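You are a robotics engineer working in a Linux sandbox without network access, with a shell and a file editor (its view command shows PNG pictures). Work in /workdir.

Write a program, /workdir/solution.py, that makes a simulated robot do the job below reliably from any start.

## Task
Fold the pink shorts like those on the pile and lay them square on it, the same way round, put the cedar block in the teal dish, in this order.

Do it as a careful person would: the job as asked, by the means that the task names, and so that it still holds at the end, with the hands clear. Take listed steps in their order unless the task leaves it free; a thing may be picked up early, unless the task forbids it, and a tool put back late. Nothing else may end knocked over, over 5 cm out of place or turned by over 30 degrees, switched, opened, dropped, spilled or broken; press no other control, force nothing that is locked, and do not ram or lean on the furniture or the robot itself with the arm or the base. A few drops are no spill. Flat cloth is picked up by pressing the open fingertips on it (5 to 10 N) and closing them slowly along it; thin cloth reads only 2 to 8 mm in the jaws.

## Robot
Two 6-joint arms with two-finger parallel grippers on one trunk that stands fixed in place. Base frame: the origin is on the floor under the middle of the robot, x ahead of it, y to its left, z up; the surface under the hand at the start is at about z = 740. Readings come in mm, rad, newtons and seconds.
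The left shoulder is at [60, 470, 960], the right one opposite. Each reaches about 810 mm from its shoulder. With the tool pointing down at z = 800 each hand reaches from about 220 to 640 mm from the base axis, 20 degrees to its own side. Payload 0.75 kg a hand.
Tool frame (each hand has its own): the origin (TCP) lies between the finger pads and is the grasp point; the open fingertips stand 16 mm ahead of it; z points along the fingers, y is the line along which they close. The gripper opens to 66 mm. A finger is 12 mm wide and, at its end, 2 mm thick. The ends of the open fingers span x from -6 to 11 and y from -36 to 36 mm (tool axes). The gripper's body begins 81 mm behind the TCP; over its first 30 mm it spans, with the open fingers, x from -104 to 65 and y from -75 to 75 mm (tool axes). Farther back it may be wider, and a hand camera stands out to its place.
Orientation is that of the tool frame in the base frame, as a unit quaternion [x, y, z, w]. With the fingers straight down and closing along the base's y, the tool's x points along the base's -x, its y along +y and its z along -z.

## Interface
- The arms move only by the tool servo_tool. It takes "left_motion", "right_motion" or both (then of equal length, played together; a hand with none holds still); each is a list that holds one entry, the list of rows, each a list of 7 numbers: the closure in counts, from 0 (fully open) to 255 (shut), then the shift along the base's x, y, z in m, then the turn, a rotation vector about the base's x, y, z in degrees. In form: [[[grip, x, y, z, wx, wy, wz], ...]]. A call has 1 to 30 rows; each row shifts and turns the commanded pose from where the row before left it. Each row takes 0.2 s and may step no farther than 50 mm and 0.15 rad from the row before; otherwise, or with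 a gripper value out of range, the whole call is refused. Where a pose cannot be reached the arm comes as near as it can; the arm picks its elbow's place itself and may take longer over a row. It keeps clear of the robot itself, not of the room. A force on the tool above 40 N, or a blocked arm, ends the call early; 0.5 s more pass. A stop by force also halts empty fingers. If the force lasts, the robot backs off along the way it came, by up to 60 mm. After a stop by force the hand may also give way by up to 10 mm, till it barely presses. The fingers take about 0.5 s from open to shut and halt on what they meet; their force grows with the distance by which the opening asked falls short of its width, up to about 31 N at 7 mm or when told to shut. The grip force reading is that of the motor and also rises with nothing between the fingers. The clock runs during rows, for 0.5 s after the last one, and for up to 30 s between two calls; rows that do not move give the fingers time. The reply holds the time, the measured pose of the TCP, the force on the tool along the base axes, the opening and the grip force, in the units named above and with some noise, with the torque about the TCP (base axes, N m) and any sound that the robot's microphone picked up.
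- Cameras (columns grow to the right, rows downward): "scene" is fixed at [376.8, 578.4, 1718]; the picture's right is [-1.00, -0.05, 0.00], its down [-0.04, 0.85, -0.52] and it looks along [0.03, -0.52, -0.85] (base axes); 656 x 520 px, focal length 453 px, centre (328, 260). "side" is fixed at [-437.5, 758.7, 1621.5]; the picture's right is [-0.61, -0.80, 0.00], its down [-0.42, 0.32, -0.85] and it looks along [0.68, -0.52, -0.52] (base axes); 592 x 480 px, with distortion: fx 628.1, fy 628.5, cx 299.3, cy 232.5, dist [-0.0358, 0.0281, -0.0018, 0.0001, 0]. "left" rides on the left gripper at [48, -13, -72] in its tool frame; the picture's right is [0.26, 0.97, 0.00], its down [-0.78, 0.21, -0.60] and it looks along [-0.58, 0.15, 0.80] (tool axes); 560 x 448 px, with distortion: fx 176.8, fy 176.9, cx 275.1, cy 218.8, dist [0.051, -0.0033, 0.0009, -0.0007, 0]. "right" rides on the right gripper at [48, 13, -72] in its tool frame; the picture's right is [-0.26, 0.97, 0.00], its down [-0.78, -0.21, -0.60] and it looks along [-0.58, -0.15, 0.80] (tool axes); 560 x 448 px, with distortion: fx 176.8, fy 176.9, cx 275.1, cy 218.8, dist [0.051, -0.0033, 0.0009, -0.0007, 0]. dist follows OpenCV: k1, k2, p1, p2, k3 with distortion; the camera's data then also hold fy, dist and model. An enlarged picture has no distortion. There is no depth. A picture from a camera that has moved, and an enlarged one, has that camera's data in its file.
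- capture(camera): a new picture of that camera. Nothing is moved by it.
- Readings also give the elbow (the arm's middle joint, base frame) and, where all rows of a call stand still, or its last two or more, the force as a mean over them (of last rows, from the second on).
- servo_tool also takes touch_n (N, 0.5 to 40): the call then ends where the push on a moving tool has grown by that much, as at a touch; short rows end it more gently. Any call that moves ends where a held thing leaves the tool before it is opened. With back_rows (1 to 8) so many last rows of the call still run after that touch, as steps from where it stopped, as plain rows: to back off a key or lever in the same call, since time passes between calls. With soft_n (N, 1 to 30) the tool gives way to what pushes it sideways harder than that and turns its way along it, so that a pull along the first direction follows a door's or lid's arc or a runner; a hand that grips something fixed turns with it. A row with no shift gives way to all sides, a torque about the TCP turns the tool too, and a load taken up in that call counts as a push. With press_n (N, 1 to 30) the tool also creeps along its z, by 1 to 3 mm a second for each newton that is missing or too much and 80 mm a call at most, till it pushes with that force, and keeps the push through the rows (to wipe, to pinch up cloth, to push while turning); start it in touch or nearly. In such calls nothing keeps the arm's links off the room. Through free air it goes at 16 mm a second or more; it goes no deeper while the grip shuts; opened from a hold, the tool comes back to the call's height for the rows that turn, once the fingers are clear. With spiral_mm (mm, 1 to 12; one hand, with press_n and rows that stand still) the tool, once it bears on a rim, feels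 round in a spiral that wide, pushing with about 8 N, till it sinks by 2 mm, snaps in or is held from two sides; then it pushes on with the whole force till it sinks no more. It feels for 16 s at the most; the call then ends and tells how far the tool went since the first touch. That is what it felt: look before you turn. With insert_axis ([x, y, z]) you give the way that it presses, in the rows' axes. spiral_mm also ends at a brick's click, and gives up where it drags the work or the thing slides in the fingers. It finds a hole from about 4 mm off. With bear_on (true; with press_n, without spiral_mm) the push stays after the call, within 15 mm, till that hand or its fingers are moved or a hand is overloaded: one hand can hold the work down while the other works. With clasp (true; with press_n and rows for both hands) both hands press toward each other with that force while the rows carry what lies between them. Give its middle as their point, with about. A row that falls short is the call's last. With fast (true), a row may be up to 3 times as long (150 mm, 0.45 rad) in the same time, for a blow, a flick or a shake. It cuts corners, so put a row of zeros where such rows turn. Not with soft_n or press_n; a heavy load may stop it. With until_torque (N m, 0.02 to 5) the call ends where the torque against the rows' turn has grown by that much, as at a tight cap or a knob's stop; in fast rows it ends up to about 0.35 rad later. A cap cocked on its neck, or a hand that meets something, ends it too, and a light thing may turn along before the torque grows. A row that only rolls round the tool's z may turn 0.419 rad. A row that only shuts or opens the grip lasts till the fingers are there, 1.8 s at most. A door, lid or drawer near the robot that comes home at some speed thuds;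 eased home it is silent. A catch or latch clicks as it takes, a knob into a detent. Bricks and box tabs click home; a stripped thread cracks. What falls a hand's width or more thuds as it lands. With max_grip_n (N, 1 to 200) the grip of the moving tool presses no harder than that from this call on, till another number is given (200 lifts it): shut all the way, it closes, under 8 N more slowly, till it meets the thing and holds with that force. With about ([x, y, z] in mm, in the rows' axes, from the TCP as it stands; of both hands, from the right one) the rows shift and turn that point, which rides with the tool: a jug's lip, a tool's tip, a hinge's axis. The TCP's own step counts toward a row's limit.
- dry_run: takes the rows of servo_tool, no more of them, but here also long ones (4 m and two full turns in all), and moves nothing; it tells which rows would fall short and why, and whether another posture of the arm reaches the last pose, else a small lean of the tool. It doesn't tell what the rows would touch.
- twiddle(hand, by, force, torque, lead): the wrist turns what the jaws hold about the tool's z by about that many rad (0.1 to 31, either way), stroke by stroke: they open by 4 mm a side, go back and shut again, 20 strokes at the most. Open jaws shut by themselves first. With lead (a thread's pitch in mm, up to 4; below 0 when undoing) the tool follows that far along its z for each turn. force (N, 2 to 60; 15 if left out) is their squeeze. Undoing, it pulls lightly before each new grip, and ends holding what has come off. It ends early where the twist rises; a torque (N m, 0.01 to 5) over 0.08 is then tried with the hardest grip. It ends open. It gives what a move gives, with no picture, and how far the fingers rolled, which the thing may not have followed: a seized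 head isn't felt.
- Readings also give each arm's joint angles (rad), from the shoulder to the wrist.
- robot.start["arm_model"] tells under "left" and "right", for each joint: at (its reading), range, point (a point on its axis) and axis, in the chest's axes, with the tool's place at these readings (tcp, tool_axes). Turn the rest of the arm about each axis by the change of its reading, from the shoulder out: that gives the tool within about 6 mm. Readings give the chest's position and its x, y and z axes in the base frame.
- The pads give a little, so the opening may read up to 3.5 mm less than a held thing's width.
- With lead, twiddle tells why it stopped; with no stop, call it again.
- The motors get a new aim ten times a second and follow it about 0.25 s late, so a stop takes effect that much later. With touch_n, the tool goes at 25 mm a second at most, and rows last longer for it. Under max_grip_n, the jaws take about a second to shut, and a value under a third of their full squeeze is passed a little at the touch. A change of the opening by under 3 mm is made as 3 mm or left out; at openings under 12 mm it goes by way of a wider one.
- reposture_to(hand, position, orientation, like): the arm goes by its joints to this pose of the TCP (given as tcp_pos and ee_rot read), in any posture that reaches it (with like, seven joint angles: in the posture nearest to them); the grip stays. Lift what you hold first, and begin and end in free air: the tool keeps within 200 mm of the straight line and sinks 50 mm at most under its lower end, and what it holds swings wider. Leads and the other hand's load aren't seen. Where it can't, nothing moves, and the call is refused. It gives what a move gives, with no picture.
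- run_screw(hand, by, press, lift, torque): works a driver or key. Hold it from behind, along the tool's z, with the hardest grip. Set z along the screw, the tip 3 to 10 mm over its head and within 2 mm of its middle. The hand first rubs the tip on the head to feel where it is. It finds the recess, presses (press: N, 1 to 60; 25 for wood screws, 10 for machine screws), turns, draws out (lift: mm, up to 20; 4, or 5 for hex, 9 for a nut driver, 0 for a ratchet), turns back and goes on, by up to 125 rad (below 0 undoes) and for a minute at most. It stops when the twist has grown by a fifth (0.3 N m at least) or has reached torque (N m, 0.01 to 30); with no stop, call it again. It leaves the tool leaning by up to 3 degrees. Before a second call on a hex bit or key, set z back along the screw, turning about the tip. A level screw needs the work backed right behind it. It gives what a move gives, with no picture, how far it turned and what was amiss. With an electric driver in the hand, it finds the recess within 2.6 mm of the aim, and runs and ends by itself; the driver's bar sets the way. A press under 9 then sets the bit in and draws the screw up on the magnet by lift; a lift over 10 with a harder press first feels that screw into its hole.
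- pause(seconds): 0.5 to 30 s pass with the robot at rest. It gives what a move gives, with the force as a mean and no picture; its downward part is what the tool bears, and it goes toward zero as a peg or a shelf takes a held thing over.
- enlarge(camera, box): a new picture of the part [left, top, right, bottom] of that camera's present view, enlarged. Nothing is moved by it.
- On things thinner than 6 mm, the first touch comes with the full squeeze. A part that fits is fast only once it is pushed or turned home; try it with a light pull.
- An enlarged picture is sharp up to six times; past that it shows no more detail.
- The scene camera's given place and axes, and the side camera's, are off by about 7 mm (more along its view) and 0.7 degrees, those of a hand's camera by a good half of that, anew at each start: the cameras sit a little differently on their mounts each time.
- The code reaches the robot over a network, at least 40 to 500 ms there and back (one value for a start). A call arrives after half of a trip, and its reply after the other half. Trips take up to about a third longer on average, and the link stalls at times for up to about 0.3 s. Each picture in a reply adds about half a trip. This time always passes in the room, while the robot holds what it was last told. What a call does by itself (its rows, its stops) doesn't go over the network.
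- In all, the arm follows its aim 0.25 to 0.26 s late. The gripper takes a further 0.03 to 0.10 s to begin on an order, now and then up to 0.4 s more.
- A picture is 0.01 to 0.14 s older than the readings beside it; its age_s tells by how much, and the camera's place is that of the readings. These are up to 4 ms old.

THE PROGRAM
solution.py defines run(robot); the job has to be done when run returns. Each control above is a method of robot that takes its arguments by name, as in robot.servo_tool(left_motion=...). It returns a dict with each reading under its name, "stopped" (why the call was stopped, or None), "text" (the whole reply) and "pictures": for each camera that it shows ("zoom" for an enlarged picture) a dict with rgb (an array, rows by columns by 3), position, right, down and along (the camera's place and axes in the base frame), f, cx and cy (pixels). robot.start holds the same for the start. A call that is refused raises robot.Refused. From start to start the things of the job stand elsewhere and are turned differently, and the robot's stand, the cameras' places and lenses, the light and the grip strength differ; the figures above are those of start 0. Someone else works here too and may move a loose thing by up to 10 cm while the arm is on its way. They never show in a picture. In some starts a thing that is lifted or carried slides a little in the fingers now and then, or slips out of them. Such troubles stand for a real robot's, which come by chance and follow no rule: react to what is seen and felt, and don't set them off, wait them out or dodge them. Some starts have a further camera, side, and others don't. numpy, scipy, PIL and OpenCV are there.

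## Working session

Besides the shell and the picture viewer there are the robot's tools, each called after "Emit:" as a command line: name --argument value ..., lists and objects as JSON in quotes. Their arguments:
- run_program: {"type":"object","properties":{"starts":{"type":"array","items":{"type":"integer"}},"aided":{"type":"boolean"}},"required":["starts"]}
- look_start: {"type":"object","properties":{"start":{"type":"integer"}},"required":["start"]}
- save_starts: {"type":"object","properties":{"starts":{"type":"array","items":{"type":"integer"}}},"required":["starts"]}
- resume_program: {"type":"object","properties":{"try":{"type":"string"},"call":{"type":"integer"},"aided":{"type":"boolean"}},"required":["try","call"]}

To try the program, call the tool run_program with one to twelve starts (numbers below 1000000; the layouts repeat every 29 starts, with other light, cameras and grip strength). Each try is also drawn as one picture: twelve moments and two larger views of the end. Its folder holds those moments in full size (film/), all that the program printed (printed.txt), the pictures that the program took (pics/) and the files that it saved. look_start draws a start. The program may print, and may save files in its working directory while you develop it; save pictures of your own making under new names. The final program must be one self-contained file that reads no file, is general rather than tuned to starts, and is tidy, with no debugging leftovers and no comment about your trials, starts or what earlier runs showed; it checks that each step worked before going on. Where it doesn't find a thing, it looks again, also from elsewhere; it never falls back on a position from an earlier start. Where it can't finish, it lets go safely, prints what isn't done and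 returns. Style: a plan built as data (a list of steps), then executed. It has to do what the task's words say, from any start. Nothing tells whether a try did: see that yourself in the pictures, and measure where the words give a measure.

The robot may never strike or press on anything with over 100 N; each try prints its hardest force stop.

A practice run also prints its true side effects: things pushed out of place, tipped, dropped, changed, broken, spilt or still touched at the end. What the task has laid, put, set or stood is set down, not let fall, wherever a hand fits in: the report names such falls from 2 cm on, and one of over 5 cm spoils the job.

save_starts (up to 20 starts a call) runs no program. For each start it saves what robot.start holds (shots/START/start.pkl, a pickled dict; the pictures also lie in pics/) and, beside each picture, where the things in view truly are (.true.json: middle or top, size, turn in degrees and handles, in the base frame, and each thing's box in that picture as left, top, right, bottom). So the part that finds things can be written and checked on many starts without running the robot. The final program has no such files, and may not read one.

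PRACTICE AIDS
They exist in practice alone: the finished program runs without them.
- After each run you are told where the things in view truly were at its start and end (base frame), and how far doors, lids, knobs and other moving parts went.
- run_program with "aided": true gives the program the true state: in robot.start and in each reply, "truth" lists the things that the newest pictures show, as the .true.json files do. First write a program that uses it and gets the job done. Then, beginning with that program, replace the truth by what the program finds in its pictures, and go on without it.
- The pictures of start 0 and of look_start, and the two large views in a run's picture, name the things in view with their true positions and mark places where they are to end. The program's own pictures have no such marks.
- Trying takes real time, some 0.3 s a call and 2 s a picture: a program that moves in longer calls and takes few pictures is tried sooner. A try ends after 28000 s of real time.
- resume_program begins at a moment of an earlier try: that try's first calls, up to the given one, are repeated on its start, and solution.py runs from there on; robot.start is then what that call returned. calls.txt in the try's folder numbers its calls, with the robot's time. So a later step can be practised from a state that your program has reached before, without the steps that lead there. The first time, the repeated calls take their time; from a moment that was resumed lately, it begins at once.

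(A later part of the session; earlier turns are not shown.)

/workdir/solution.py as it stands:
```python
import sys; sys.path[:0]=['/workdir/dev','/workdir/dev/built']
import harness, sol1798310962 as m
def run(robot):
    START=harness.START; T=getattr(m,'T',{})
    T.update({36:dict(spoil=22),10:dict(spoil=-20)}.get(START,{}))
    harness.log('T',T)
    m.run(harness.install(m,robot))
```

```bash
cd /workdir && sed -n 1,300p dev/p3.py
```

```text
# ---------------------------------------------------------------- the job

class Failed(Exception):
    """A step that cannot be made good."""


CLOTH = TABLE + 2
NEAR_PINCH, FAR_PINCH = 62 - LENGTH, -48.0      # where the middle line is taken, in the shorts' frame
CROSS = 15 - PILE_SIZE[0]                       # where the cross line is taken
PART_STROKE, RIDGE = 36.0, 44.0                 # the first stroke there, and the length of cloth that the pinch gathers
LONGEST_PUSH, PILE_GYRATION = 190.0, 150.0
RELAY = (410.0, 0.0)                            # where the block passes from the right hand to the left one
HOME = {LEFT: (np.array([340.0, 420.0, 1020.0]), attitude(), OPEN),
        RIGHT: (np.array([340.0, -420.0, 1020.0]), attitude(), OPEN)}
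OUT_OF_VIEW = {LEFT: (np.array([215.0, 600.0, 910.0]), attitude(), OPEN),
               RIGHT: (np.array([215.0, -680.0, 910.0]), attitude(), OPEN)}
T = dict(lead=16, last=46, far=131, cross=15, gain=0.6, spoil=0, spoil2=0, phi=-3.0, inset=54, iron=20)


def inward(tip, yaw):
    """The upright attitude, leaning away from the robot's trunk as far as it takes to clear it."""
    return attitude(yaw, -np.clip((300 - tip[0]) / 3.5, 0, 18))


class Job:
    """Each step returns whether it has worked."""

    def __init__(self, robot):
        self.arms = Arms(robot)
        self.eyes = Eyes(robot, self.arms)
        self.viewpoint = np.array([330.0, 210.0, 1060.0])
        self.shorts = self.work_place = self.line = self.spots = self.span = self.drawn_in = None
        self.fold_edge = self.holds = None
        self.least_hold = 4.2
        self.pile = self.pile_home = self.dish = self.held_at = None
        self.pile_shape = PILE

    def overlook(self):
        self.arms.move({LEFT: (self.viewpoint, attitude(), OPEN), RIGHT: (self.viewpoint * [1, -1, 1], attitude(), OPEN)})

    def change_viewpoint(self):
        self.viewpoint = self.viewpoint + [25, 0, -20]

    def survey(self):
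        self.overlook()
        self.shorts = self.eyes.calibrate(SHORTS)
        if self.shorts is None:
            return False
        self.dish = self.look_for(DISH, LEFT, here=True)
        self.work_place = Frame(0.75 * Frame(*self.shorts[:3]).at(NEAR_PINCH, 0)[0] + 49, 44, 6)
        return True

    # ---- folding the shorts in half

    def slide(self, frames, u, aparts):
        """Bear on both halves of the flat shorts, u along them, and lead the hands from frame to frame."""
        arms = self.arms
        way = [{hand: (frame.at(u, v, CLOTH), inward(frame.at(u, abs(v)), frame.yaw))
                for hand, v in ((LEFT, left), (RIGHT, -right))} for frame, (left, right) in zip(frames, aparts)]
        arms.move({hand: (tip + 110 * UP, tool, OPEN) for hand, (tip, tool) in way[0].items()})
        slid = arms.press(way[0], depth=9)
        if slid:
            extra = {hand: arms.aim(hand)[0] - way[0][hand][0] for hand in HANDS}
            slid = arms.move({hand: (tip + extra[hand], tool) for hand, (tip, tool) in way[1].items()}, step=14)
        arms.move(arms.shifted(HANDS, [10, 0, 50]))
        return slid

    def see_flat(self):
        self.overlook()
        self.shorts = self.eyes.sight(SHORTS, HANDS, least=0.35)
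        if self.shorts is None:
            raise Failed("the flat shorts are not to be seen")
        shorts = Frame(*self.shorts[:3])
        return Frame(*shorts.at(NEAR_PINCH, 0)[:2], shorts.yaw)

    def centre_shorts(self):
        """Slide the shorts to where both hands reach their middle line."""
        shorts, goal = Frame(*self.shorts[:3]), self.work_place
        self.slide([Frame(*shorts.at(NEAR_PINCH, 0)[:2], shorts.yaw), goal], 180, [(180, 180), (184, 184)])
        now = self.see_flat()
        return abs(now.x - goal.x) < 35 and abs(now.y - goal.y) < 32 and abs(now.yaw - goal.yaw) < 8

    def join_legs(self):
        """Slide the legs inward till their inner edges meet."""
        shorts = Frame(*self.shorts[:3])
        near = Frame(*shorts.at(NEAR_PINCH, 0)[:2], shorts.yaw)
        gaps = np.array([side * pink_extent(self.eyes.pictures, near, np.arange(-10, 11, 5), side * np.arange(130, -20, -1.5), TABLE + 4)
                         for side in (1, -1)])
        note("n:", f"gaps {gaps};")
        return self.slide([near, near], 26, [gaps + 128, (110, 110)])

    @staticmethod
    def middle_spots(near, far):
        """The hands on the middle line. The right one is canted, so that the left leg cannot slip under its finger."""
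        line = Frame(near[0], near[1], heading(far - near))
        near_tool = turn(2.5, line.u) * inward(near, line.yaw)
        far_tool = within_reach(LEFT, far - 12 * UP, attitude(line.yaw), line.v, UP, ratio=1.7, limits=(46, 18))
        return {RIGHT: (near, within_reach(RIGHT, near, near_tool, line.v, line.u, limits=(8, 3))), LEFT: (far, far_tool)}

    @staticmethod
    def leg_edges(pictures, line):
        return np.array([side * pink_extent(pictures, line, np.arange(-15, 80, 5), side * np.arange(120, 370, 2), TABLE + 6)
                         for side in (1, -1)])

    def take_middle(self):
        """Pinch the middle line at both ends, and raise the near end to see that both legs come with it."""
        arms, shorts = self.arms, Frame(*self.shorts[:3])
        spots = self.middle_spots(shorts.at(NEAR_PINCH, 0, CLOTH), shorts.at(FAR_PINCH, 0, CLOTH))
        arms.move({LEFT: (spots[LEFT][0] + [-70, 60, 150], spots[LEFT][1]),
                   RIGHT: (spots[RIGHT][0] + [15, -25, 130], spots[RIGHT][1])})
        pose = self.eyes.sight(JOINED, HANDS)
        if pose is None:
            raise Failed("the shorts are not to be seen with their legs together")
        seam = JOINED.place(pose, [(u, 0, 2) for u in np.arange(FAR_PINCH, -150, -3)])
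        far = seam[np.argmax(np.linalg.norm((seam - SHOULDER[LEFT])[:, :2], axis=1) < 702)]
        near = JOINED.place(pose, (NEAR_PINCH, 0, 2))
        line = Frame(near[0], near[1], heading(far - near))
        near = line.at(max(0, 228 - near[0]), find_slit(self.eyes.pictures[1], line) or 0.0, CLOTH)
        self.line = line = Frame(near[0], near[1], line.yaw)
        edges = self.leg_edges(self.eyes.pictures, line)
        self.spots = self.middle_spots(near - (3 - T.pop("spoil", 0)) * line.v, far - 3 * line.v)
        if not arms.pinch(self.spots, depth=12):
            raise Failed("the middle line of the shorts is out of reach")
        self.span = np.linalg.norm(arms.tip(LEFT) - arms.tip(RIGHT)) + 2
        arms.move(self.carry(at_height(near + [20, 0, 0], 895), at_height(far, 785)), step=25)
        self.drawn_in = edges - self.leg_edges(self.eyes.look(HANDS), line)
        note("n:", f"retreat {self.drawn_in};")
        note("snap", "test")
        return self.drawn_in.min() >= max(20, 0.35 * self.drawn_in.max()) and arms.holding(HANDS)

    def spread_legs(self):
        """Lay down what was pinched, toward the leg that stayed behind, and slide the legs apart again."""
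        arms, line = self.arms, self.line
        side = 1 if self.drawn_in[0] < self.drawn_in[1] else -1
        near, far = (self.spots[hand] for hand in (RIGHT, LEFT))

        def beside(aside, height):
            tip = near[0] + aside * side * line.v + height * UP
            return {RIGHT: (tip, within_reach(RIGHT, tip, near[1], line.u, line.v))}

        arms.move({LEFT: (far[0] - 8 * UP, far[1])}, step=25)
        arms.grip([LEFT], OPEN)
        arms.move(arms.lifted([LEFT], 100 * UP), {LEFT: HOME[LEFT]})
        arms.move(beside(20, 10), step=25)
        arms.grip([RIGHT], 24.0)
        arms.move(beside(65, 14), beside(65, 120), step=20)
        self.slide([line, self.work_place], 26, [(115, 115), 115 + np.clip(self.drawn_in, 0, 60) + 55])
        note("snap", "spread")
        self.see_flat()
        return True

    def carry(self, near, far, left_roll=0.0, right_roll=0.0, left_pitch=0.0):
        """The waypoint that holds the middle line taut from near toward far."""
        near, far = np.array(near, float), np.array(far, float)
        far = near + self.span * (far - near) / np.linalg.norm(far - near)
        now = Frame(0, 0, heading(far - near))
        turns = {LEFT: turn(-left_roll, now.u) * turn(left_pitch, now.v), RIGHT: turn(-right_roll, now.u)}
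        return {hand: (tip, within_reach(hand, tip, turns[hand] * turn(now.yaw - self.line.yaw) * self.spots[hand][1], now.u, now.v))
                for hand, tip in ((LEFT, far), (RIGHT, near))}

    def halve(self):
        """Lift till the halves hang together, lay them down sideways and stroke the pinched ridge flat."""
        arms, carry = self.arms, self.carry
        near, far = (self.spots[hand][0] for hand in (RIGHT, LEFT))
        start = np.array([(255, -200, 1003), (565, -85, 940)], float)
        left = min(205, self.dish[1] - 125)
        end = np.array([(255, min(178, left - 20), TABLE + 14), (620, left, TABLE + 14)], float)
        arms.move(carry(at_height(near + [20, 0, 0], 920), at_height(far, 880)),
                  carry(at_height(near + [25, 0, 0], 1045), at_height(far, 975), 22),
                  carry(*(start + [0, 0, 35]), 45, 20), step=35)
        note("snap", "hang")
        if not arms.holding(HANDS):
            raise Failed("the shorts slipped from the fingers")
        arms.move(*(carry(*(start + share * (end - start)), *turns) for share, *turns in
                    ((0, 45, 20, 0), (0.3, 38, 20, 11), (0.6, 28, 15, 20), (0.85, 22, 0, 22), (1, 20, 0, 22))), step=44)
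        arms.grip(HANDS, 22.0)
        arms.move(carry(*(end + [[0, 45, 2], [0, 32, 6]]), 20, 0, 22), step=20)
        arms.move(arms.lifted(HANDS, [0, -15, 110]))
        return True

    def see_halved(self):
        """Find the halved shorts: with the fixed cameras, as their raised edges mislead the near ones of the hands."""
        if not self.arms.move(HOME, OUT_OF_VIEW):
            return False
        self.shorts = self.eyes.sight(HALVED, [], least=0.4)
        self.arms.move(HOME)
        if self.shorts is None:
            self.overlook()
            self.shorts = self.eyes.sight(HALVED, HANDS)
        return self.shorts is not None

    # ---- sliding the pile

    def see_pile(self, near):
        """Look down on the pile; once the shorts lie on it, they show where it is."""
        for aside in ([-10, 0], [50, 60], [20, -80]):
            self.arms.move({RIGHT: (np.array([*np.add([near.x, near.y], aside), 1080.0]), attitude(), OPEN)})
            pose = self.eyes.sight(self.pile_shape, [RIGHT], least=0.4)
            if pose is not None:
                self.pile = Frame(*pose)
                return
        raise Failed("the pile is not to be seen")

    def push(self, end, contact, outward):
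        """Push the pile to the frame end with the shut fingers, low on the place contact of the side that faces outward."""
        arms, pile = self.arms, self.pile
        normal = turn(outward).apply([1.0, 0.0, 0.0])[:2]

        def point(share, clear, height):
            frame = Frame(*(np.array([pile.x, pile.y, pile.yaw]) * (1 - share) + np.array([end.x, end.y, end.yaw]) * share))
            tip = frame.at(*(contact + clear * normal), height)
            tool = attitude(frame.yaw + abs(outward), 12 if outward < 0 else -12)
            tool = turn(np.clip((300 - tip[0]) / 3.5, 0, 18), frame.v) * tool
            return {RIGHT: (tip, within_reach(RIGHT, tip, tool, frame.v, frame.u), 0.0)}

        level = TABLE + 6
        height = level + (6 if outward > 0 else -3)
        going = arms.move(point(0, 46, height + 150), point(0, 46, height + 15), point(0, 44, height), point(0, 20, height), step=40)
        for share in (1 / 3, 2 / 3, 1):
            going = going and arms.tip(RIGHT)[2] < level + 12
            height = np.clip(height + 0.6 * (level - arms.tip(RIGHT)[2]), level - 10, level + 15)
            going = going and arms.move(point(share, -5, height), step=20)
        away = turn(end.yaw + outward).apply([1.0, 0.0, 0.0])
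        arms.move(arms.lifted([RIGHT], 25 * away + 10 * UP), arms.lifted([RIGHT], 40 * away + 150 * UP))
        self.see_pile(end)

    def push_aside(self, goal):
        """One push toward goal, on the place of the pile's side that also turns it as needed."""
        pile = self.pile
        way = np.array([goal.x - pile.x, goal.y - pile.y, goal.yaw - pile.yaw])
        way /= np.ceil(abs(way[1]) / LONGEST_PUSH)
        middle = Frame(0, 0, pile.yaw + way[2] / 2)
        ahead, across = middle.local(way)
        ahead, side = np.clip(ahead, *np.array([-0.45, 0.45]) * abs(across)), -np.sign(across)
        end = Frame(*Frame(pile.x, pile.y, middle.yaw).at(ahead, across)[:2], pile.yaw + way[2])
        u = (PILE_GYRATION ** 2 * np.radians(way[2]) + side * 155 * ahead) / across
        u = np.clip(u, max(-85, 250 - pile.at(0, side * 155)[0]), 90 if side > 0 else 40)
        v = 162.0 if side > 0 else -10 + np.interp(u, PILE.corners[[0, -1, -2], 0], PILE.corners[[0, -1, -2], 1])
        note("n:", f"shove {np.round([pile.x, pile.y, pile.yaw], 1)} way {way.round(1)} u {u:.0f};")
        self.push(end, np.array([u, v]), 90 * side)

    def move_pile(self, goal, tolerance):
        for _ in range(6):
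            pile = self.pile
            if abs(goal.y - pile.y) > tolerance:
                self.push_aside(goal)
            elif pile.x - goal.x > 24:
                note("n:", f"back {pile.x - goal.x:.0f};")
                self.push(Frame(*pile.at(goal.x - pile.x, 0)[:2], pile.yaw), np.array([163.0, 12.0]), 0)
            else:
                return True
        return False

    def fetch_pile(self):
        """Slide the pile to where both hands reach over it."""
        self.see_pile(Frame(360, -460, 0))
        home = self.pile_home = self.pile
        x = min(420, home.x + 0.25 * abs(home.y + 200))
        goal = Frame(x, 0, np.interp(x, [360, 420], [4, 11]))
        clear = goal.local(HALVED.place(self.shorts, HALVED.points))[:, 1].min() - 14 - PILE_SIZE[1] / 2
        goal.y = np.clip(clear / goal.v[1], -250, -200)
        note("goal", [goal.x, goal.y, goal.yaw])
        return self.move_pile(goal, 24)

    def return_pile(self):
        """Slide the pile back, leaving a gap between it and the robot's trunk."""
        home = self.pile_home
        self.move_pile(Frame(max(home.x, min(335, home.x + 16)), home.y - 6, home.yaw), 17)
        return np.hypot(self.pile.x - home.x, self.pile.y - home.y) < 45 and abs(self.pile.yaw - home.yaw) < 25

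    # ---- folding the shorts across, onto the pile

    @staticmethod
    def across(frame, tips, pitch=0.0):
        """The waypoint with both hands on a line across the frame, closing along its u."""
        tilt = turn(-pitch, frame.v)
        return {hand: (tip, within_reach(hand, tip, tilt * tool, frame.v, tilt.apply(frame.u), ratio=1.5)) for hand, tool, tip in
                zip(HANDS, (attitude(frame.yaw - 90, 36), attitude(frame.yaw + 90)), tips)}

    def measure_pile(self):
        """See the pile with the hands in the posture in which they will lay the shorts on it."""
        pile = self.pile
        self.arms.move(self.across(pile, [pile.at(0, 190, 930), pile.at(0, -60, 930)]))
        pose = self.eyes.sight(PILE, HANDS, near=(pile.x, pile.y, 130))
        if pose is not None:
            self.pile = Frame(*pose)
        return pose is not None

    def see_cross_line(self):
        """Find the line on which the halved shorts are to fold, and the two places on it that the hands will hold."""
        if not self.see_halved():
            return False
        shorts = Frame(*self.shorts[:3])
        self.fold_edge = shorts.local(HALVED.place(self.shorts, [(0, 0, 0), (CROSS, -17, 0)]))[:, 1]
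        self.line = Frame(*shorts.at(CROSS + T["cross"], 0)[:2], shorts.yaw + T["phi"])
        self.holds = np.array([self.fold_edge[1] - T["inset"], -240.0])
        return True

    def on_cross_line(self, z, pitch=0.0):
        return self.across(self.line, self.line.at(np.zeros(2), self.holds, z), pitch)
```

```bash
cd /workdir && sed -n 300,575p dev/p3.py
```

```text
        return self.across(self.line, self.line.at(np.zeros(2), self.holds, z), pitch)

    def take_across(self):
        """Pinch the cross line with each hand that is still empty, and raise it to feel that both layers are held."""
        arms, line, spots = self.arms, self.line, self.on_cross_line(CLOTH)
        tip = spots[RIGHT][0]
        spots[RIGHT] = (tip, within_reach(RIGHT, tip, attitude(line.yaw + 90), line.u, line.v, ratio=9))
        empty = [arms.opening[hand] > 0 for hand in HANDS]
        if not arms.pinch({hand: spots[hand] for hand in compress(HANDS, empty)}, depth=10, first=PART_STROKE):
            raise Failed("the cross line of the shorts is out of reach")
        self.holds = np.where(empty, line.local([arms.tip(hand) for hand in HANDS])[:, 1] + [-1.5, 1.5], self.holds)
        arms.move(self.on_cross_line(785), step=25)
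        note("snap", "test2")
        return arms.holding(HANDS, self.least_hold) and not T.pop("spoil2", 0)

    def loosen(self):
        """Lower the cross line again; a hand that holds too little lets go, to pinch farther in."""
        arms = self.arms
        weak = [not arms.holding([hand], self.least_hold) for hand in HANDS]
        weak = weak if any(weak) else [True, False]     # DEV
        arms.move(self.on_cross_line(CLOTH + 2), step=25)
        arms.grip(compress(HANDS, weak), OPEN)
        arms.move(arms.lifted(compress(HANDS, weak), 60 * UP))
        self.holds = self.holds + np.multiply(weak, [-14, 14])
        self.least_hold -= 1.2

    def packet_offset(self, sides, near_edge):
        """The shift along u and v and the turn (rad) by which the folded shorts lie off the pile.

        Their near edge is hidden; near_edge tells how far it lies off at the places sides, where the hands hold it.
        """
        pile, scene = self.pile, self.eyes.look(())[:1]

        def edge(frame, u, v, height):
            strip, z = u + np.arange(-15, 16, 5), PILE_TOP + height
            end = pink_extent(scene, frame, strip, np.sign(v) * np.arange(220.0), z)
            return end - v if evidence(scene, frame.at(strip, end + 7 * np.sign(v), z), "pink").mean() < -0.5 else np.nan

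        left_height = 4 if pile.local(scene[0].place)[1] > 0 else 24
        rows = [(0, 0.5, -60, 0)] + [(1, 0, -v, off) for v, off in zip(sides, near_edge)]
        rows += [(0, 1, u, edge(pile, u, 152, left_height)) for u in (0, 40, 85)]
        rows += [(0, 1, u, edge(pile, u, v, 6)) for u, v in ((-20, -149), (25, -153))]
        rows += [(1, 0, -v, edge(Frame(pile.x, pile.y, pile.yaw - 90), -v, T["far"], 18)) for v in (115, 60, 5)]
        note("n:", f"off {np.nan_to_num(np.array(rows)[1:, 3], nan=99).astype(int)}")
        rows = np.array([row for row in rows if np.isfinite(row[3])])
        return least_squares(lambda guess: rows[:, :3] @ guess - rows[:, 3], np.zeros(3), loss="soft_l1", f_scale=10).x

    def lay_on_pile(self):
        """Lift till both ends hang, draw them over the pile from its far edge, let go, and pat the fold flat."""
        arms, pile = self.arms, self.pile
        sides = self.holds + (PILE_SIZE[1] - self.fold_edge.max()) / 2 + 2
        hang, last = 6 - CROSS - RIDGE, T["last"]
        pulled, aside = np.array([T["lead"], 0.0]) - 28, 0.0

        def over(ahead, height, pitch, left_higher=0.0, opening=0.0):
            tips = pile.at(last + ahead - PILE_SIZE[0] / 2 - pulled, sides + aside, PILE_TOP + height)
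            return {hand: (*point, opening) for hand, point in self.across(pile, tips + np.outer([left_higher, 0], UP), pitch).items()}

        def way_left():
            return pile.local([arms.tip(hand) for hand in HANDS])[:, 0] + PILE_SIZE[0] / 2 - last

        arms.move(self.on_cross_line(800), self.on_cross_line(1090 - RIDGE, 25), step=35)
        arms.move(over(201, hang + 55, 45), over(226, hang + 20, 45), step=35)
        note("snap", "hang2")
        if not arms.holding(HANDS):
            raise Failed("the shorts slipped from the fingers")
        arms.move(over(221, hang - 20, 45), over(113, hang / 2, 36), over(20, 34, 15), over(0, 22, 10), step=30)
        for _ in range(7):
            ahead, left, angle = self.packet_offset(sides, way_left())
            note("n:", f"o {ahead:.0f} {left:.0f} {np.degrees(angle):.1f};")
            lacks = np.clip(np.minimum(ahead - angle * sides, way_left() + 18), 0, 14)
            if lacks.max() < 3:
                break
            pulled = pulled + lacks
            aside = np.clip(aside - T["gain"] * (left - 105 * angle), -14, 14)
            arms.move(over(0, 22, 10), step=12)
        note("n:", f"pulled {pulled.round()} left {way_left().round()} aside {aside:.0f};")
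        note("snap", "laid2")
        pulled = -way_left()
        arms.move(over(0, 22, 10), over(0, 22, 10, 0, 20))
        arms.move(over(-14, 26, 7, 12, OPEN), over(-22, 46, 2, 20, OPEN), over(-40, 70, -2, 20, OPEN), step=10)
        arms.move(over(-52, 52, -6, 14, OPEN), over(-52, 15, -6, 0, OPEN), step=20)
        arms.move({**arms.lifted([LEFT], [0, 20, 100]), **arms.lifted([RIGHT], 100 * UP)})
        return True

    def see_packet(self):
        """Trace the outline of the folded shorts: it tells how they lie, and from now on where the pile is."""
        pile = self.pile
        self.arms.move({LEFT: HOME[LEFT], RIGHT: (np.array([pile.x - 45, pile.y + 10, 1100.0]), attitude(4, -3), OPEN)})
        note("snap", "end")
        pictures, top = self.eyes.look([RIGHT]), PILE_TOP + 14
        rays = [Frame(pile.x, pile.y, angle) for angle in range(360, 0, -6)]
        corners = pile.local([ray.at(0, pink_extent(pictures, ray, np.arange(-4, 5, 2), np.arange(70.0, 270.0), top)) for ray in rays])
        self.pile_shape = Shape("pink", raised(corners, top - TABLE), top - TABLE - 6, PILE.yaws)
        beyond = np.array([corners.max(0), -corners.min(0)]) - PILE_SIZE / 2
        note("n:", f"beyond {beyond.round().ravel()};")
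        if beyond.max() > 15 or beyond.min() < -25:
            print(f"The folded shorts seem to lie up to {np.abs(beyond).max():.0f} mm off the pile's edges.")
        return beyond.min() > -70

    # ---- the block

    def look_for(self, shape, hand, near=None, here=False):
        """Find a small thing with this hand's camera, from above where it was last seen or else from the hand's side."""
        side = np.sign(SHOULDER[hand][1])
        views = [(470, 400 * side, 1020), (430, 150 * side, 1050), (480, 560 * side, 980)]
        first = [self.arms.aim(hand)[0]] if here else [] if near is None else [(min(near[0] - 60, 520), near[1], 960)]
        for view in first + views:
            self.arms.move({hand: reachable(hand, np.array(view, float), attitude())})
            pose = self.eyes.find(shape, self.eyes.look([hand]))
            if pose is not None:
                return pose
        raise Failed(f"the {shape.colour} thing is not to be seen")

    @staticmethod
    def block_grasp(hand, block, least_lean=0.0):
        """The yaw and lean with which this hand can close across the block's width, or None."""
        yaws, leans = np.meshgrid(np.add.outer([0, 180], [0, -8, 8, -15, 15]).ravel(), np.arange(least_lean, max(least_lean, 30) + 1, 3.0))
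        options = sorted((lean + 1.5 * abs((yaw + 90) % 180 - 90), (block[2] + yaw + 180) % 360 - 180, lean)
                         for yaw, lean in zip(yaws.ravel(), leans.ravel()))
        return next(((yaw, lean) for _, yaw, lean in options if abs(yaw - heading(block[:2] - SHOULDER[hand][:2])) < 110 and
                     all(room(hand, at_height(block, z), attitude(yaw, lean).as_matrix()) > 6 for z in (TABLE, TABLE + 70))), None)

    @staticmethod
    def pointing(hand, spot):
        """The yaw and least lean with which this hand reaches out to a spot on the table."""
        yaw = heading(spot[:2] - SHOULDER[hand][:2])
        return yaw, next((lean for lean in range(0, 46, 3) if room(hand, at_height(spot, TABLE + 30), attitude(yaw, lean).as_matrix()) > 8), 45)

    def hover(self, hand, shape, pose, tool, height=110):
        """Bring the hand over a small thing and look again; returns where it is now, or None if it has been moved."""
        tip = at_height(pose, TABLE + height) + 60 * tool.apply(-UP) * [1, 1, 0]
        self.arms.move({hand: (tip, tool)})
        pictures = self.eyes.look([hand])
        seen = self.eyes.find(shape, pictures, near=(*pose[:2], 160))
        if seen is None or np.linalg.norm(seen[:2] - pose[:2]) > 25:
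            return None
        self.eyes.correct_hands(pictures)
        return seen

    def draw_block(self, hand, block):
        """Bear on the block and slide it toward the hand's shoulder."""
        arms = self.arms
        yaw, lean = self.pointing(hand, block)
        arms.grip([hand], OPEN)
        block = self.hover(hand, BLOCK, block, attitude(yaw, lean))
        if block is not None:
            arms.press({hand: (at_height(block, BLOCK.top), attitude(yaw, lean), 8.0)}, depth=7)
            way = np.linalg.norm(block[:2] - SHOULDER[hand][:2]) - 560
            arms.move(arms.shifted([hand], turn(yaw).apply([-np.clip(way, 25, 110), 0, 0])), step=15)
            arms.move(arms.shifted([hand], 90 * UP))

    def take_block(self, hand, block, least_lean):
        """Grip the block; returns the lean of the hand if it holds it, else None."""
        arms = self.arms
        grasp = self.block_grasp(hand, block, least_lean)
        if grasp is None:
            return self.draw_block(hand, block)
        arms.grip([hand], OPEN)
        before, block = block, self.hover(hand, BLOCK, block, attitude(*grasp))
        unchanged = block is not None and abs((block[2] - before[2] + 90) % 180 - 90) < 20
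        grasp = self.block_grasp(hand, block, least_lean) if unchanged else None
        if grasp is None:
            return None
        tool = attitude(*grasp)
        spot = at_height(block, TABLE + 8) + 6 * tool.apply(UP) * [1, 1, 0]
        above = {hand: (spot + 32 * UP, tool)}
        arms.move({hand: (spot + 80 * UP, tool)}, above)
        lower = arms.settle(above)[hand][0] - (32 + 0.5 * (arms.tip(hand)[2] - above[hand][0][2])) * UP
        if arms.move({hand: (lower, tool)}, step=12) and TABLE + 15 < arms.tip(hand)[2] < TABLE + 22:
            arms.move(arms.shifted([hand], -min(arms.tip(hand)[2] - spot[2], 14) * UP), step=12)
        if arms.tip(hand)[2] < TABLE + 18:
            if arms.grip([hand], 0.0, max_grip_n=25) and arms.holding([hand], 16):
                self.held_at = arms.tip(hand)[2] - TABLE
                return grasp[1]
        arms.grip([hand], OPEN)
        arms.move(arms.shifted([hand], 90 * UP))
        return None

    def set_block(self, hand, spot, tool):
        arms = self.arms
        above = {hand: (spot + (self.held_at + 35) * UP + 6 * tool.apply(UP) * [1, 1, 0], tool)}
        if arms.move(above) and arms.holding([hand], 16):
            arms.move({hand: (arms.settle(above)[hand][0] - 37 * UP, tool)}, step=12)
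        if not arms.grip([hand], 54):
            arms.grip([hand], 54)
        arms.move(arms.shifted([hand], 60 * UP - 40 * tool.apply(UP)))

    def deliver_block(self):
        """The right hand brings the block to the middle of the table, the left one takes it on to the dish."""
        arms, block = self.arms, None
        for _ in range(10):
            hand = RIGHT if block is None or block[1] < -130 else LEFT
            arms.move({other: HOME[other] for other in HANDS if other != hand})
            block = self.look_for(BLOCK, hand, block)
            if np.abs(Frame(*self.dish).local(block)).max() < 38:
                return True
            if hand != (RIGHT if block[1] < -130 else LEFT):
                continue
            lean = self.take_block(hand, block, 15.0 if hand == RIGHT else self.pointing(LEFT, self.dish)[1])
            if lean is None:
                continue
            carried = arms.move(arms.shifted([hand], 50 * UP))
            if hand == RIGHT:
                corner = self.pile.at(PILE_SIZE[0] / 2 + 55, PILE_SIZE[1] / 2 + 55, TABLE + 55)
                if carried and block[1] < corner[1]:
                    tool = within_reach(hand, corner, attitude(self.pointing(hand, corner)[0], lean), turn(25).apply([0, 1, 0]), UP)
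                    carried = arms.move({hand: (corner, tool)})
                spot, tool = at_height(RELAY, TABLE), attitude(88, lean)
            else:
                tool = attitude(self.pointing(hand, self.dish)[0], lean)
                dish = self.hover(hand, DISH, self.dish, tool, 60) if carried else self.dish
                self.dish = self.look_for(DISH, hand, self.dish) if dish is None else dish
                yaw, least = self.pointing(hand, self.dish)
                spot, tool = at_height(self.dish, TABLE + 4), attitude(yaw, max(lean, least))
            if carried and arms.holding([hand], 16):
                self.set_block(hand, spot, tool)
                block = spot
            else:
                arms.move(arms.shifted([hand], 60 * UP))
                block = arms.tip(hand)
        return False

    # ---- ending

    def clear_hands(self):
        """Lower what is still held, let go of it, and take the hands away."""
        arms = self.arms
        full = [hand for hand in HANDS if arms.opening[hand] == 0 and arms.holding([hand])]
        if full:
            arms.move({hand: reachable(hand, at_height(arms.aim(hand)[0], TABLE + 12), arms.aim(hand)[1]) for hand in full}, touch_n=25)
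            arms.grip(full, OPEN)
        arms.move({hand: arms.lifted([hand], max(0, 900 - arms.tip(hand)[2]) * UP)[hand] for hand in HANDS})
        return arms.move(HOME)


def run(robot):
    job = Job(robot)
    note("job", job)
    plan = [    # what is to be done, the step that does it and checks it, and what is done before it is tried again
        ("find the shorts and the dish", job.survey, [job.change_viewpoint]),
        ("slide the shorts within reach of both hands", job.centre_shorts, []),
        ("bring the legs together", job.join_legs, [job.see_flat]),
        ("take the shorts by their middle line", job.take_middle, [job.spread_legs, job.join_legs]),
        ("fold the shorts in half", job.halve, []),
        ("find the halved shorts", job.see_halved, [job.arms.untwist]),
        ("slide the pile within reach of both hands", job.fetch_pile, []),
        ("find the cross line of the shorts", job.see_cross_line, []),
        ("measure the pile", job.measure_pile, []),
        ("take the shorts by their cross line", job.take_across, [job.loosen]),
        ("fold the shorts onto the pile", job.lay_on_pile, []),
        ("check the folded shorts", job.see_packet, []),
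        ("slide the pile back to its place", job.return_pile, []),
        ("put the block in the dish", job.deliver_block, []),
    ][:T.get("steps", 99)]
    try:
        while plan:
            _, step, remedies = plan[0]
            note("step", step.__name__)
            for tries_left in (2, 1, 0):
                if step():
                    break
                if not tries_left:
                    raise Failed("three tries did not do it")
                for remedy in remedies:
                    remedy()
            plan.pop(0)
        note("snap", "final")
    except (Failed, robot.Refused) as trouble:
        print(f"Stopped: {trouble}. Not done: " + "; ".join(name for name, _, _ in plan))
        note("snap", "failed")
    job.clear_hands()
```

```bash
cd /workdir && python3 dev/mv.py pack 4 400 032 end && cat dev/mk.sh && cat dev/res.py
```

```text
#!/bin/bash
# builds a practice solution.py from the parts; $1 = python text that may change T per START
cd /workdir; n=$(date +%s); cat dev/p1.py dev/p2.py dev/p3.py > dev/sol.py; mkdir -p dev/built; cp dev/sol.py dev/built/sol$n.py
cat > solution.py <<F
import sys; sys.path[:0]=['/workdir/dev','/workdir/dev/built']
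import harness, sol$n as m
def run(robot):
    START=harness.START; T=getattr(m,'T',{})
    ${1:-pass}
    harness.log('T',T)
    m.run(harness.install(m,robot))
F
python3 -c "import sys; sys.path.insert(0,'dev'); import sol"
"""res.py RUN: one line per start"""
import sys,glob,re,json,numpy as np
np.set_printoptions(suppress=True,linewidth=220); A=[]
J=lambda a:str(np.round(a).astype(int).tolist()).replace(' ','')
for d in sorted(sum([glob.glob(f'/workdir/runs/{r}_start*') for r in sys.argv[1:]],[]),key=lambda f:int(f.split('start')[1])):
    L=open(d+'/log.txt').read(); s=d.split('start')[1]+': '+' '.join(re.findall(r'retreat (\[[^]]*\])',L))
    for tag in('end','final'):
        m=re.findall(rf'RESULT {tag} \S+ (\S+) (\S+) C(\S+) pile (\S+) (\S+)',L)
        if not m: continue
        R=np.array(json.loads(m[-1][0])); C=np.array(json.loads(m[-1][2])); P=np.vstack([R[:,:2],C]); near=C[np.argsort(C[:,0])[:2]]; near=near[np.argsort(-near[:,1])]
        out=[P[:,0].max()-278,P[:,1].max(),-P[:,0].min(),-P[:,1].min()-317]
        if tag=='end':
            w=np.array(re.search(r'left \[([^]]*)\] aside',L)[1].split(),float); A.append(np.r_[out,near[:,0],w,R[4,0],R[2:4,0].mean(),R[:2,0].max(),R[4,1],float(m[-1][1])])
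            s+=f" out far,left,near,right {J(out)} S{J(R[4,:2])} W{J(R[2:4,0])} H{J(R[np.argmin(R[:2,1])])} near{J(near)} hands{J(w)} top {m[-1][1][:2]} seen "+re.search(r'beyond (\[[^]]*\])',L)[1].replace('. ',',').replace(' ','')+f" pile{m[-1][3]}{m[-1][4]} n{L.count('n: o ')}"; first=out
        elif np.abs(np.subtract(out,first)).max()>3: s+=' final'+J(out)
    s+=' loosen'*L.count('loosen:') [:0] if 0 else ''
    x=[l for l in L.split('\n') if '!!' in l and 'out of reach' not in l]
    print(s,'LOOSEN' if 'loosen:' in L else '',*[re.sub(r' t=.*!!','',l)[:90] for l in x],*re.findall('PRINT Stopped: ([^.]*)',L))
A=np.array(A); print('far left near right | nearL nearR | handL handR | S W H Sv top'); print(A.mean(0).round(1)); print(A.std(0).round(1))
```

View /workdir/dev/v.png

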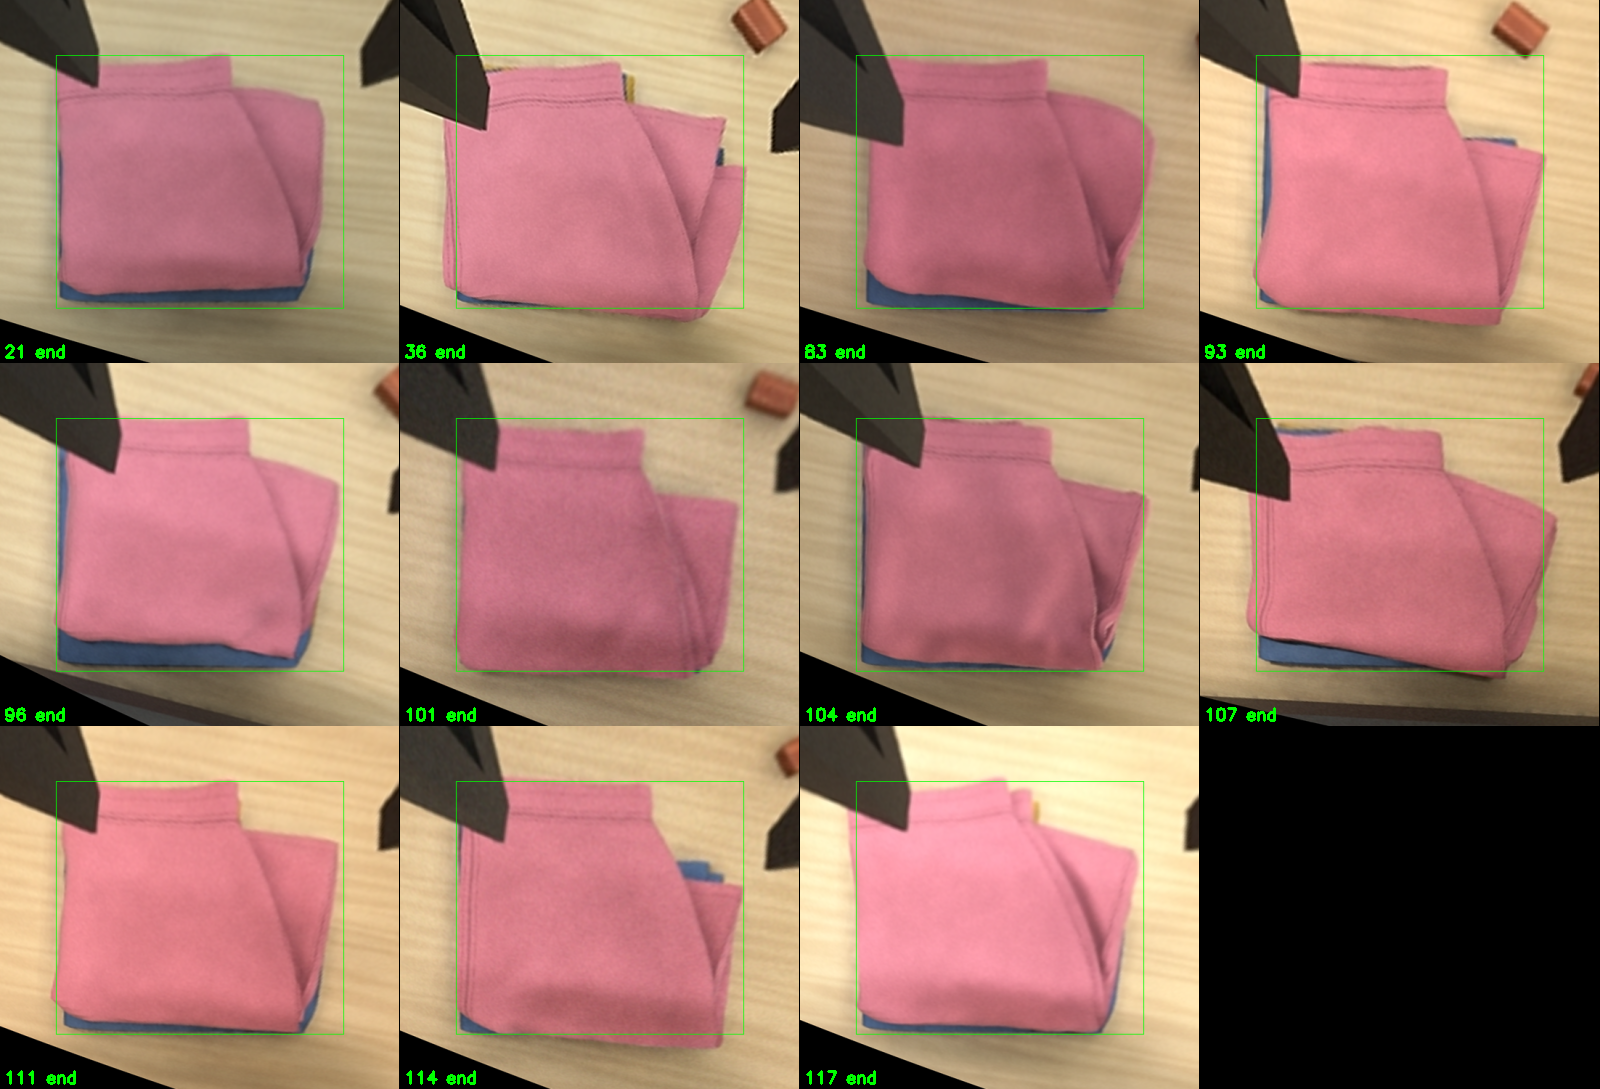

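View /workdir/start0/pics/000_scene.png

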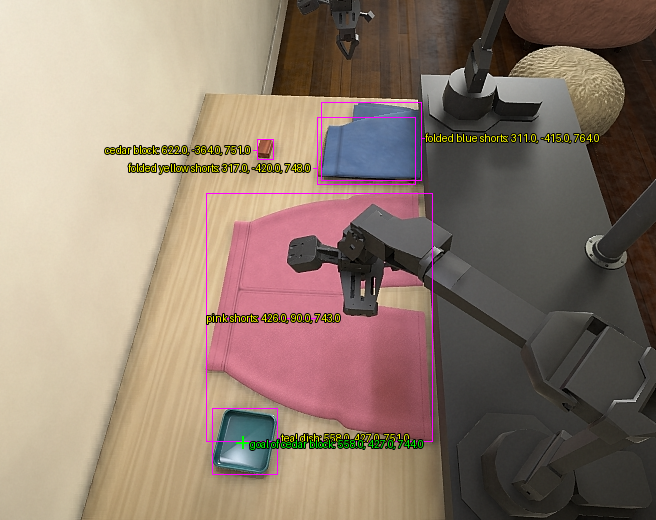

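```bash
cd /workdir && grep -n -B12 -A6 '!!.*40 N' runs/032_start96/log.txt | cut -c1-260; echo ------; grep -n -B12 -A6 '!!.*40 N' runs/032_start107/log.txt | cut -c1-260; grep RESULT runs/032_start{96,107,21,111}/log.txt | cut -c1-330
```

```text
53- n: shove [ 333.9 -488.1    6.6] way [ 36.  141.5   1.4] u -57;
54-62 push:719 t=79.3 r[295,-667,748] e[-2,-5,5] F[6,-12,0] w=0.0 g=16.8 M[0.25,0.24,0.15] a[0.6,0.6,-0.2] tilt=1.6 
55-63 push:723 t=80.8 r[306,-595,748] e[-1,-5,6] F[6,-10,0] w=0.0 g=17.6 M[0.23,0.3,0.17] a[0.6,1.1,-0.6] tilt=1.0 
56-64 push:723 t=82.1 r[319,-548,748] e[-1,-5,7] F[5,-8,2] w=0.0 g=16.6 M[0.18,0.26,0.21] a[0.8,1.0,-0.1] tilt=0.9 
57-65 push:723 t=83.4 r[334,-504,748] e[1,-7,8] F[5,-10,10] w=0.0 g=17.2 M[0.13,0.31,0.26] a[0.4,0.6,-0.9] tilt=0.5 
58-66 push:725 t=85.1 r[334,-532,888] e[-5,4,-2] F[-1,0,-6] w=0.0 g=16.9 M[-0.04,-0.21,-0.08] a[1.2,2.2,0.1] tilt=2.1 
59-67 see_pile:698 t=88.4 r[358,-346,1082] e[-2,1,2] F[-7,-3,-7] w=66.0 g=0.1 M[0.19,-0.23,0.07] a[0.3,0.3,0.2] tilt=0.3 
60- FIND PILE [351.3,-327.9,12.6] err[0.3,4.1,0.6] 0.88 0.97 r[1.5,-0.2,0.1,-0.7,2.8,1.1]off[0,-3,0]
61- n: shove [ 351.3 -327.9   12.6] way [ 54.7 122.9  -3.2] u -81;
62-71 push:719 t=94.6 r[308,-508,750] e[1,-3,7] F[5,-7,8] w=0.0 g=16.7 M[0.26,0.4,0.2] a[0.5,0.9,-0.1] tilt=0.8 
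63-72 push:723 t=96.1 r[313,-446,749] e[4,-6,9] F[4,-7,8] w=0.0 g=16.3 M[0.16,0.33,0.21] a[0.5,0.3,-0.8] tilt=0.3 
64-73 push:723 t=97.4 r[316,-411,748] e[1,-10,10] F[-5,-13,20] w=0.0 g=16.9 M[0.1,0.65,0.33] a[0.6,0.5,-1.1] tilt=0.4 
65:74 push:723 t=98.6 r[320,-394,748] e[-2,-34,11] F[2,1,7] w=0.2 g=0.7 M[0.24,0.37,0.02] a[0.8,0.9,-0.4] tilt=0.8 !! stopped in row 3 (right hand): the force on the tool passed its limit at 40 N (t
66-75 push:725 t=100.3 r[323,-436,892] e[-3,-3,-6] F[-1,0,-6] w=0.0 g=0.1 M[0.02,-0.23,-0.11] a[-0.2,0.6,0.1] tilt=1.5 
67-76 see_pile:698 t=103.6 r[368,-215,1075] e[0,-5,-5] F[-8,-7,-7] w=65.5 g=0.0 M[0.25,-0.14,0.04] a[-1.5,1.1,0.3] tilt=-1.5 
68- FIND PILE [354.1,-221.1,14.5] err[-0.9,3.9,0.5] 0.92 0.97 r[0.1,-0.2,-0.1,-0.0,-0.3,0.8]off[0,-6,0]
69-STEP see_cross_line W=641
70-80 see_halved:684 t=108.3 l[214,597,919] e[-1,-3,9] F[1,1,4] w=65.8 g=0.1 M[-0.12,0.3,-0.01] a[-0.9,-0.5,0.0] tilt=-0.8 r[213,-677,908] e[-2,3,-2] F[-4,4,-1] w=65.5 g=0.0 M[0.23,0.29,0.02] a[-0.4,1.1,-0.1] tilt=-0.4 
71- FIND HALVED [684.8,227.9,-6.0,1.8,-15.0,-8.0]  0.87 0.91
------
127-138 see_pile:698 t=156.4 r[336,-346,1073] e[2,1,-7] F[3,2,-2] w=65.6 g=0.1 M[0.05,-0.32,0.0] a[-1.2,0.8,0.0] tilt=-1.1 
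128- FIND PACKET [353.6,-365.7,2.1] err[0.6,-4.7,0.1] 0.87 0.91 r[0.7,-0.7,-0.0,1.6,2.2,2.0]off[-1,1,3]
129- n: shove [ 353.6 -365.7    2.1] way [-24.1 -97.2  -2.6] u 51;
130-142 push:719 t=161.6 r[392,-179,741] e[-6,3,-11] F[8,12,-3] w=0.0 g=20.9 M[-0.12,0.19,-0.16] a[-0.3,0.7,0.4] tilt=0.7 
131-143 push:723 t=162.7 r[389,-241,744] e[-4,-1,-11] F[9,10,-7] w=0.0 g=21.1 M[-0.17,0.19,-0.13] a[-0.4,0.8,0.2] tilt=0.8 
132-144 push:723 t=163.7 r[383,-272,746] e[-5,1,-10] F[8,9,-6] w=0.0 g=21.1 M[-0.16,0.24,-0.19] a[-0.1,0.6,0.3] tilt=0.6 
133-145 push:723 t=164.7 r[377,-304,748] e[-5,3,-8] F[7,8,-6] w=0.0 g=21.4 M[-0.13,0.18,-0.12] a[-0.1,0.8,0.4] tilt=0.8 
134-146 push:725 t=166.3 r[382,-271,894] e[-1,-4,-12] F[1,1,-5] w=0.0 g=21.0 M[0.1,-0.26,0.11] a[-0.6,1.1,-0.4] tilt=1.1 
135-147 see_pile:698 t=169.3 r[321,-464,1072] e[2,-1,-8] F[3,1,-5] w=65.9 g=0.0 M[-0.09,-0.25,0.04] a[-0.7,1.1,0.3] tilt=-0.6 
136- FIND PACKET [338.5,-481.9,-3.8] err[-2.5,-6.9,0.2] 0.79 0.79 r[1.5,-2.0,-0.0,5.3,3.5,2.2]off[3,2,3]
137- n: shove [ 338.5 -481.9   -3.8] way [-9.  19.   3.4] u 40;
138-151 push:719 t=174.4 r[364,-664,735] e[-2,0,-8] F[4,-4,-2] w=0.0 g=21.4 M[0.16,0.23,0.18] a[1.2,0.6,0.1] tilt=0.6 
139:152 push:723 t=175.8 r[359,-659,738] e[-9,-27,-11] F[-3,2,-1] w=0.0 g=20.9 M[-0.3,-0.2,0.06] a[-0.5,0.1,-3.3] tilt=0.3 !! stopped in row 2 (right hand): the force on the tool passed its limit at 40 N (t
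140-153 push:725 t=177.4 r[359,-696,879] e[0,4,-9] F[2,0,-6] w=0.0 g=21.3 M[-0.08,-0.22,-0.07] a[0.9,0.7,0.3] tilt=1.1 
141-154 see_pile:698 t=180.3 r[325,-464,1076] e[4,-1,-4] F[-1,-1,-5] w=65.9 g=0.1 M[0.16,-0.27,0.03] a[-0.8,1.6,0.3] tilt=-0.7 
142- FIND PACKET [338.5,-481.9,-3.8] err[-2.5,-6.9,0.2] 0.78 0.8 r[1.5,-2.1,0.0,5.2,3.5,2.5]off[3,2,3]
143- n: shove [ 338.5 -481.9   -3.8] way [-9.  19.   3.4] u 40;
144-158 push:719 t=185.5 r[367,-664,739] e[1,0,-4] F[6,-4,-3] w=0.0 g=20.5 M[0.18,0.23,0.13] a[0.2,0.1,0.0] tilt=0.1 
145-159 push:723 t=186.5 r[366,-644,742] e[-3,-12,-6] F[6,-6,-7] w=0.0 g=20.1 M[-0.44,-0.21,0.1] a[-0.3,-0.1,-1.4] tilt=-0.0 
runs/032_start96/log.txt: RESULT hang2 HR,HL,WL,WR,S [[258,-309,48],[287,-314,56],[276,-189,11],[343,-209,28],[339,-29,15]] 262.0 C[[339,-29],[228,-65],[258,-309],[310,-290]] pile [355,-225] 14.0
runs/032_start96/log.txt: RESULT laid2 HR,HL,WL,WR,S [[210,-316,-11],[213,-318,0],[272,-200,0],[271,-213,21],[279,-22,19]] 52.0 C[[279,-22],[55,-11],[48,-283],[213,-318]] pile [352,-225] 14.0
runs/032_start96/log.txt: RESULT end HR,HL,WL,WR,S [[211,-317,-13],[215,-319,-3],[273,-200,-1],[272,-214,18],[282,-21,17]] 35.0 C[[282,-21],[52,-7],[15,-266],[207,-326]] pile [352,-225] 14.0
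runs/032_start96/log.txt: RESULT final HR,HL,WL,WR,S [[207,-318,-17],[213,-323,-5],[273,-206,-2],[272,-220,17],[283,-26,17]] 35.0 C[[54,-9],[14,-269],[213,-323],[283,-26]] pile [350,-482] 3.0
runs/032_start107/log.txt: RESULT hang2 HR,HL,WL,WR,S [[286,-304,54],[320,-318,73],[291,-153,15],[346,-201,36],[385,-54,55]] 268.0 C[[285,-17],[264,-301],[320,-318],[388,-34]] pile [358,-232] 2.0
runs/032_start107/log.txt: RESULT laid2 HR,HL,WL,WR,S [[173,-340,-31],[175,-339,1],[264,-152,1],[258,-204,14],[256,-14,15]] 60.0 C[[56,-4],[27,-301],[170,-352],[257,5]] pile [357,-231] 2.0
runs/032_start107/log.txt: RESULT end HR,HL,WL,WR,S [[174,-340,-31],[175,-339,1],[264,-152,1],[258,-204,14],[256,-13,15]] 31.0 C[[46,1],[-6,-281],[171,-353],[257,6]] pile [357,-231] 2.0
runs/032_start107/log.txt: RESULT final HR,HL,WL,WR,S [[173,-320,-31],[174,-334,0],[265,-152,1],[259,-205,14],[257,-14,15]] 31.0 C[[46,0],[-5,-283],[176,-335],[257,6]] pile [342,-459] -2.0
runs/032_start21/log.txt: RESULT hang2 HR,HL,WL,WR,S [[251,-277,45],[277,-295,42],[321,-204,22],[363,-210,34],[346,-24,17]] 269.0 C[[346,-24],[264,-20],[251,-277],[295,-291]] pile [394,-197] 4.0
runs/032_start21/log.txt: RESULT laid2 HR,HL,WL,WR,S [[213,-303,-15],[235,-303,-7],[260,-190,1],[270,-195,26],[267,-4,10]] 55.0 C[[267,-4],[42,-9],[44,-270],[235,-303]] pile [392,-197] 4.0
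runs/032_start21/log.txt: RESULT end HR,HL,WL,WR,S [[213,-302,-15],[235,-303,-7],[260,-190,1],[271,-196,25],[266,-3,8]] 35.0 C[[266,-3],[30,-8],[23,-277],[235,-303]] pile [392,-197] 4.0
runs/032_start21/log.txt: RESULT final HR,HL,WL,WR,S [[214,-305,-17],[235,-305,-8],[261,-194,1],[271,-198,25],[268,-6,8]] 35.0 C[[268,-6],[31,-10],[23,-280],[235,-305]] pile [341,-470] 7.0
runs/032_start111/log.txt: RESULT hang2 HR,HL,WL,WR,S [[266,-297,62],[298,-312,57],[307,-202,6],[347,-203,24],[344,-37,8]] 263.0 C[[342,-35],[272,-21],[284,-313],[298,-312]] pile [416,-189] 8.0
runs/032_start111/log.txt: RESULT laid2 HR,HL,WL,WR,S [[206,-302,-6],[214,-309,6],[266,-200,2],[268,-193,29],[278,-10,15]] 59.0 C[[278,-10],[41,-14],[40,-275],[214,-309]] pile [414,-189] 8.0
runs/032_start111/log.txt: RESULT end HR,HL,WL,WR,S [[206,-302,-6],[214,-309,4],[265,-199,1],[270,-195,27],[277,-7,10]] 38.0 C[[277,-7],[30,-12],[11,-267],[214,-309]] pile [414,-189] 8.0
runs/032_start111/log.txt: RESULT final HR,HL,WL,WR,S [[204,-307,-7],[213,-314,3],[265,-204,1],[270,-199,27],[278,-12,10]] 38.0 C[[278,-12],[30,-16],[10,-270],[213,-314]] pile [388,-461] 3.0
```

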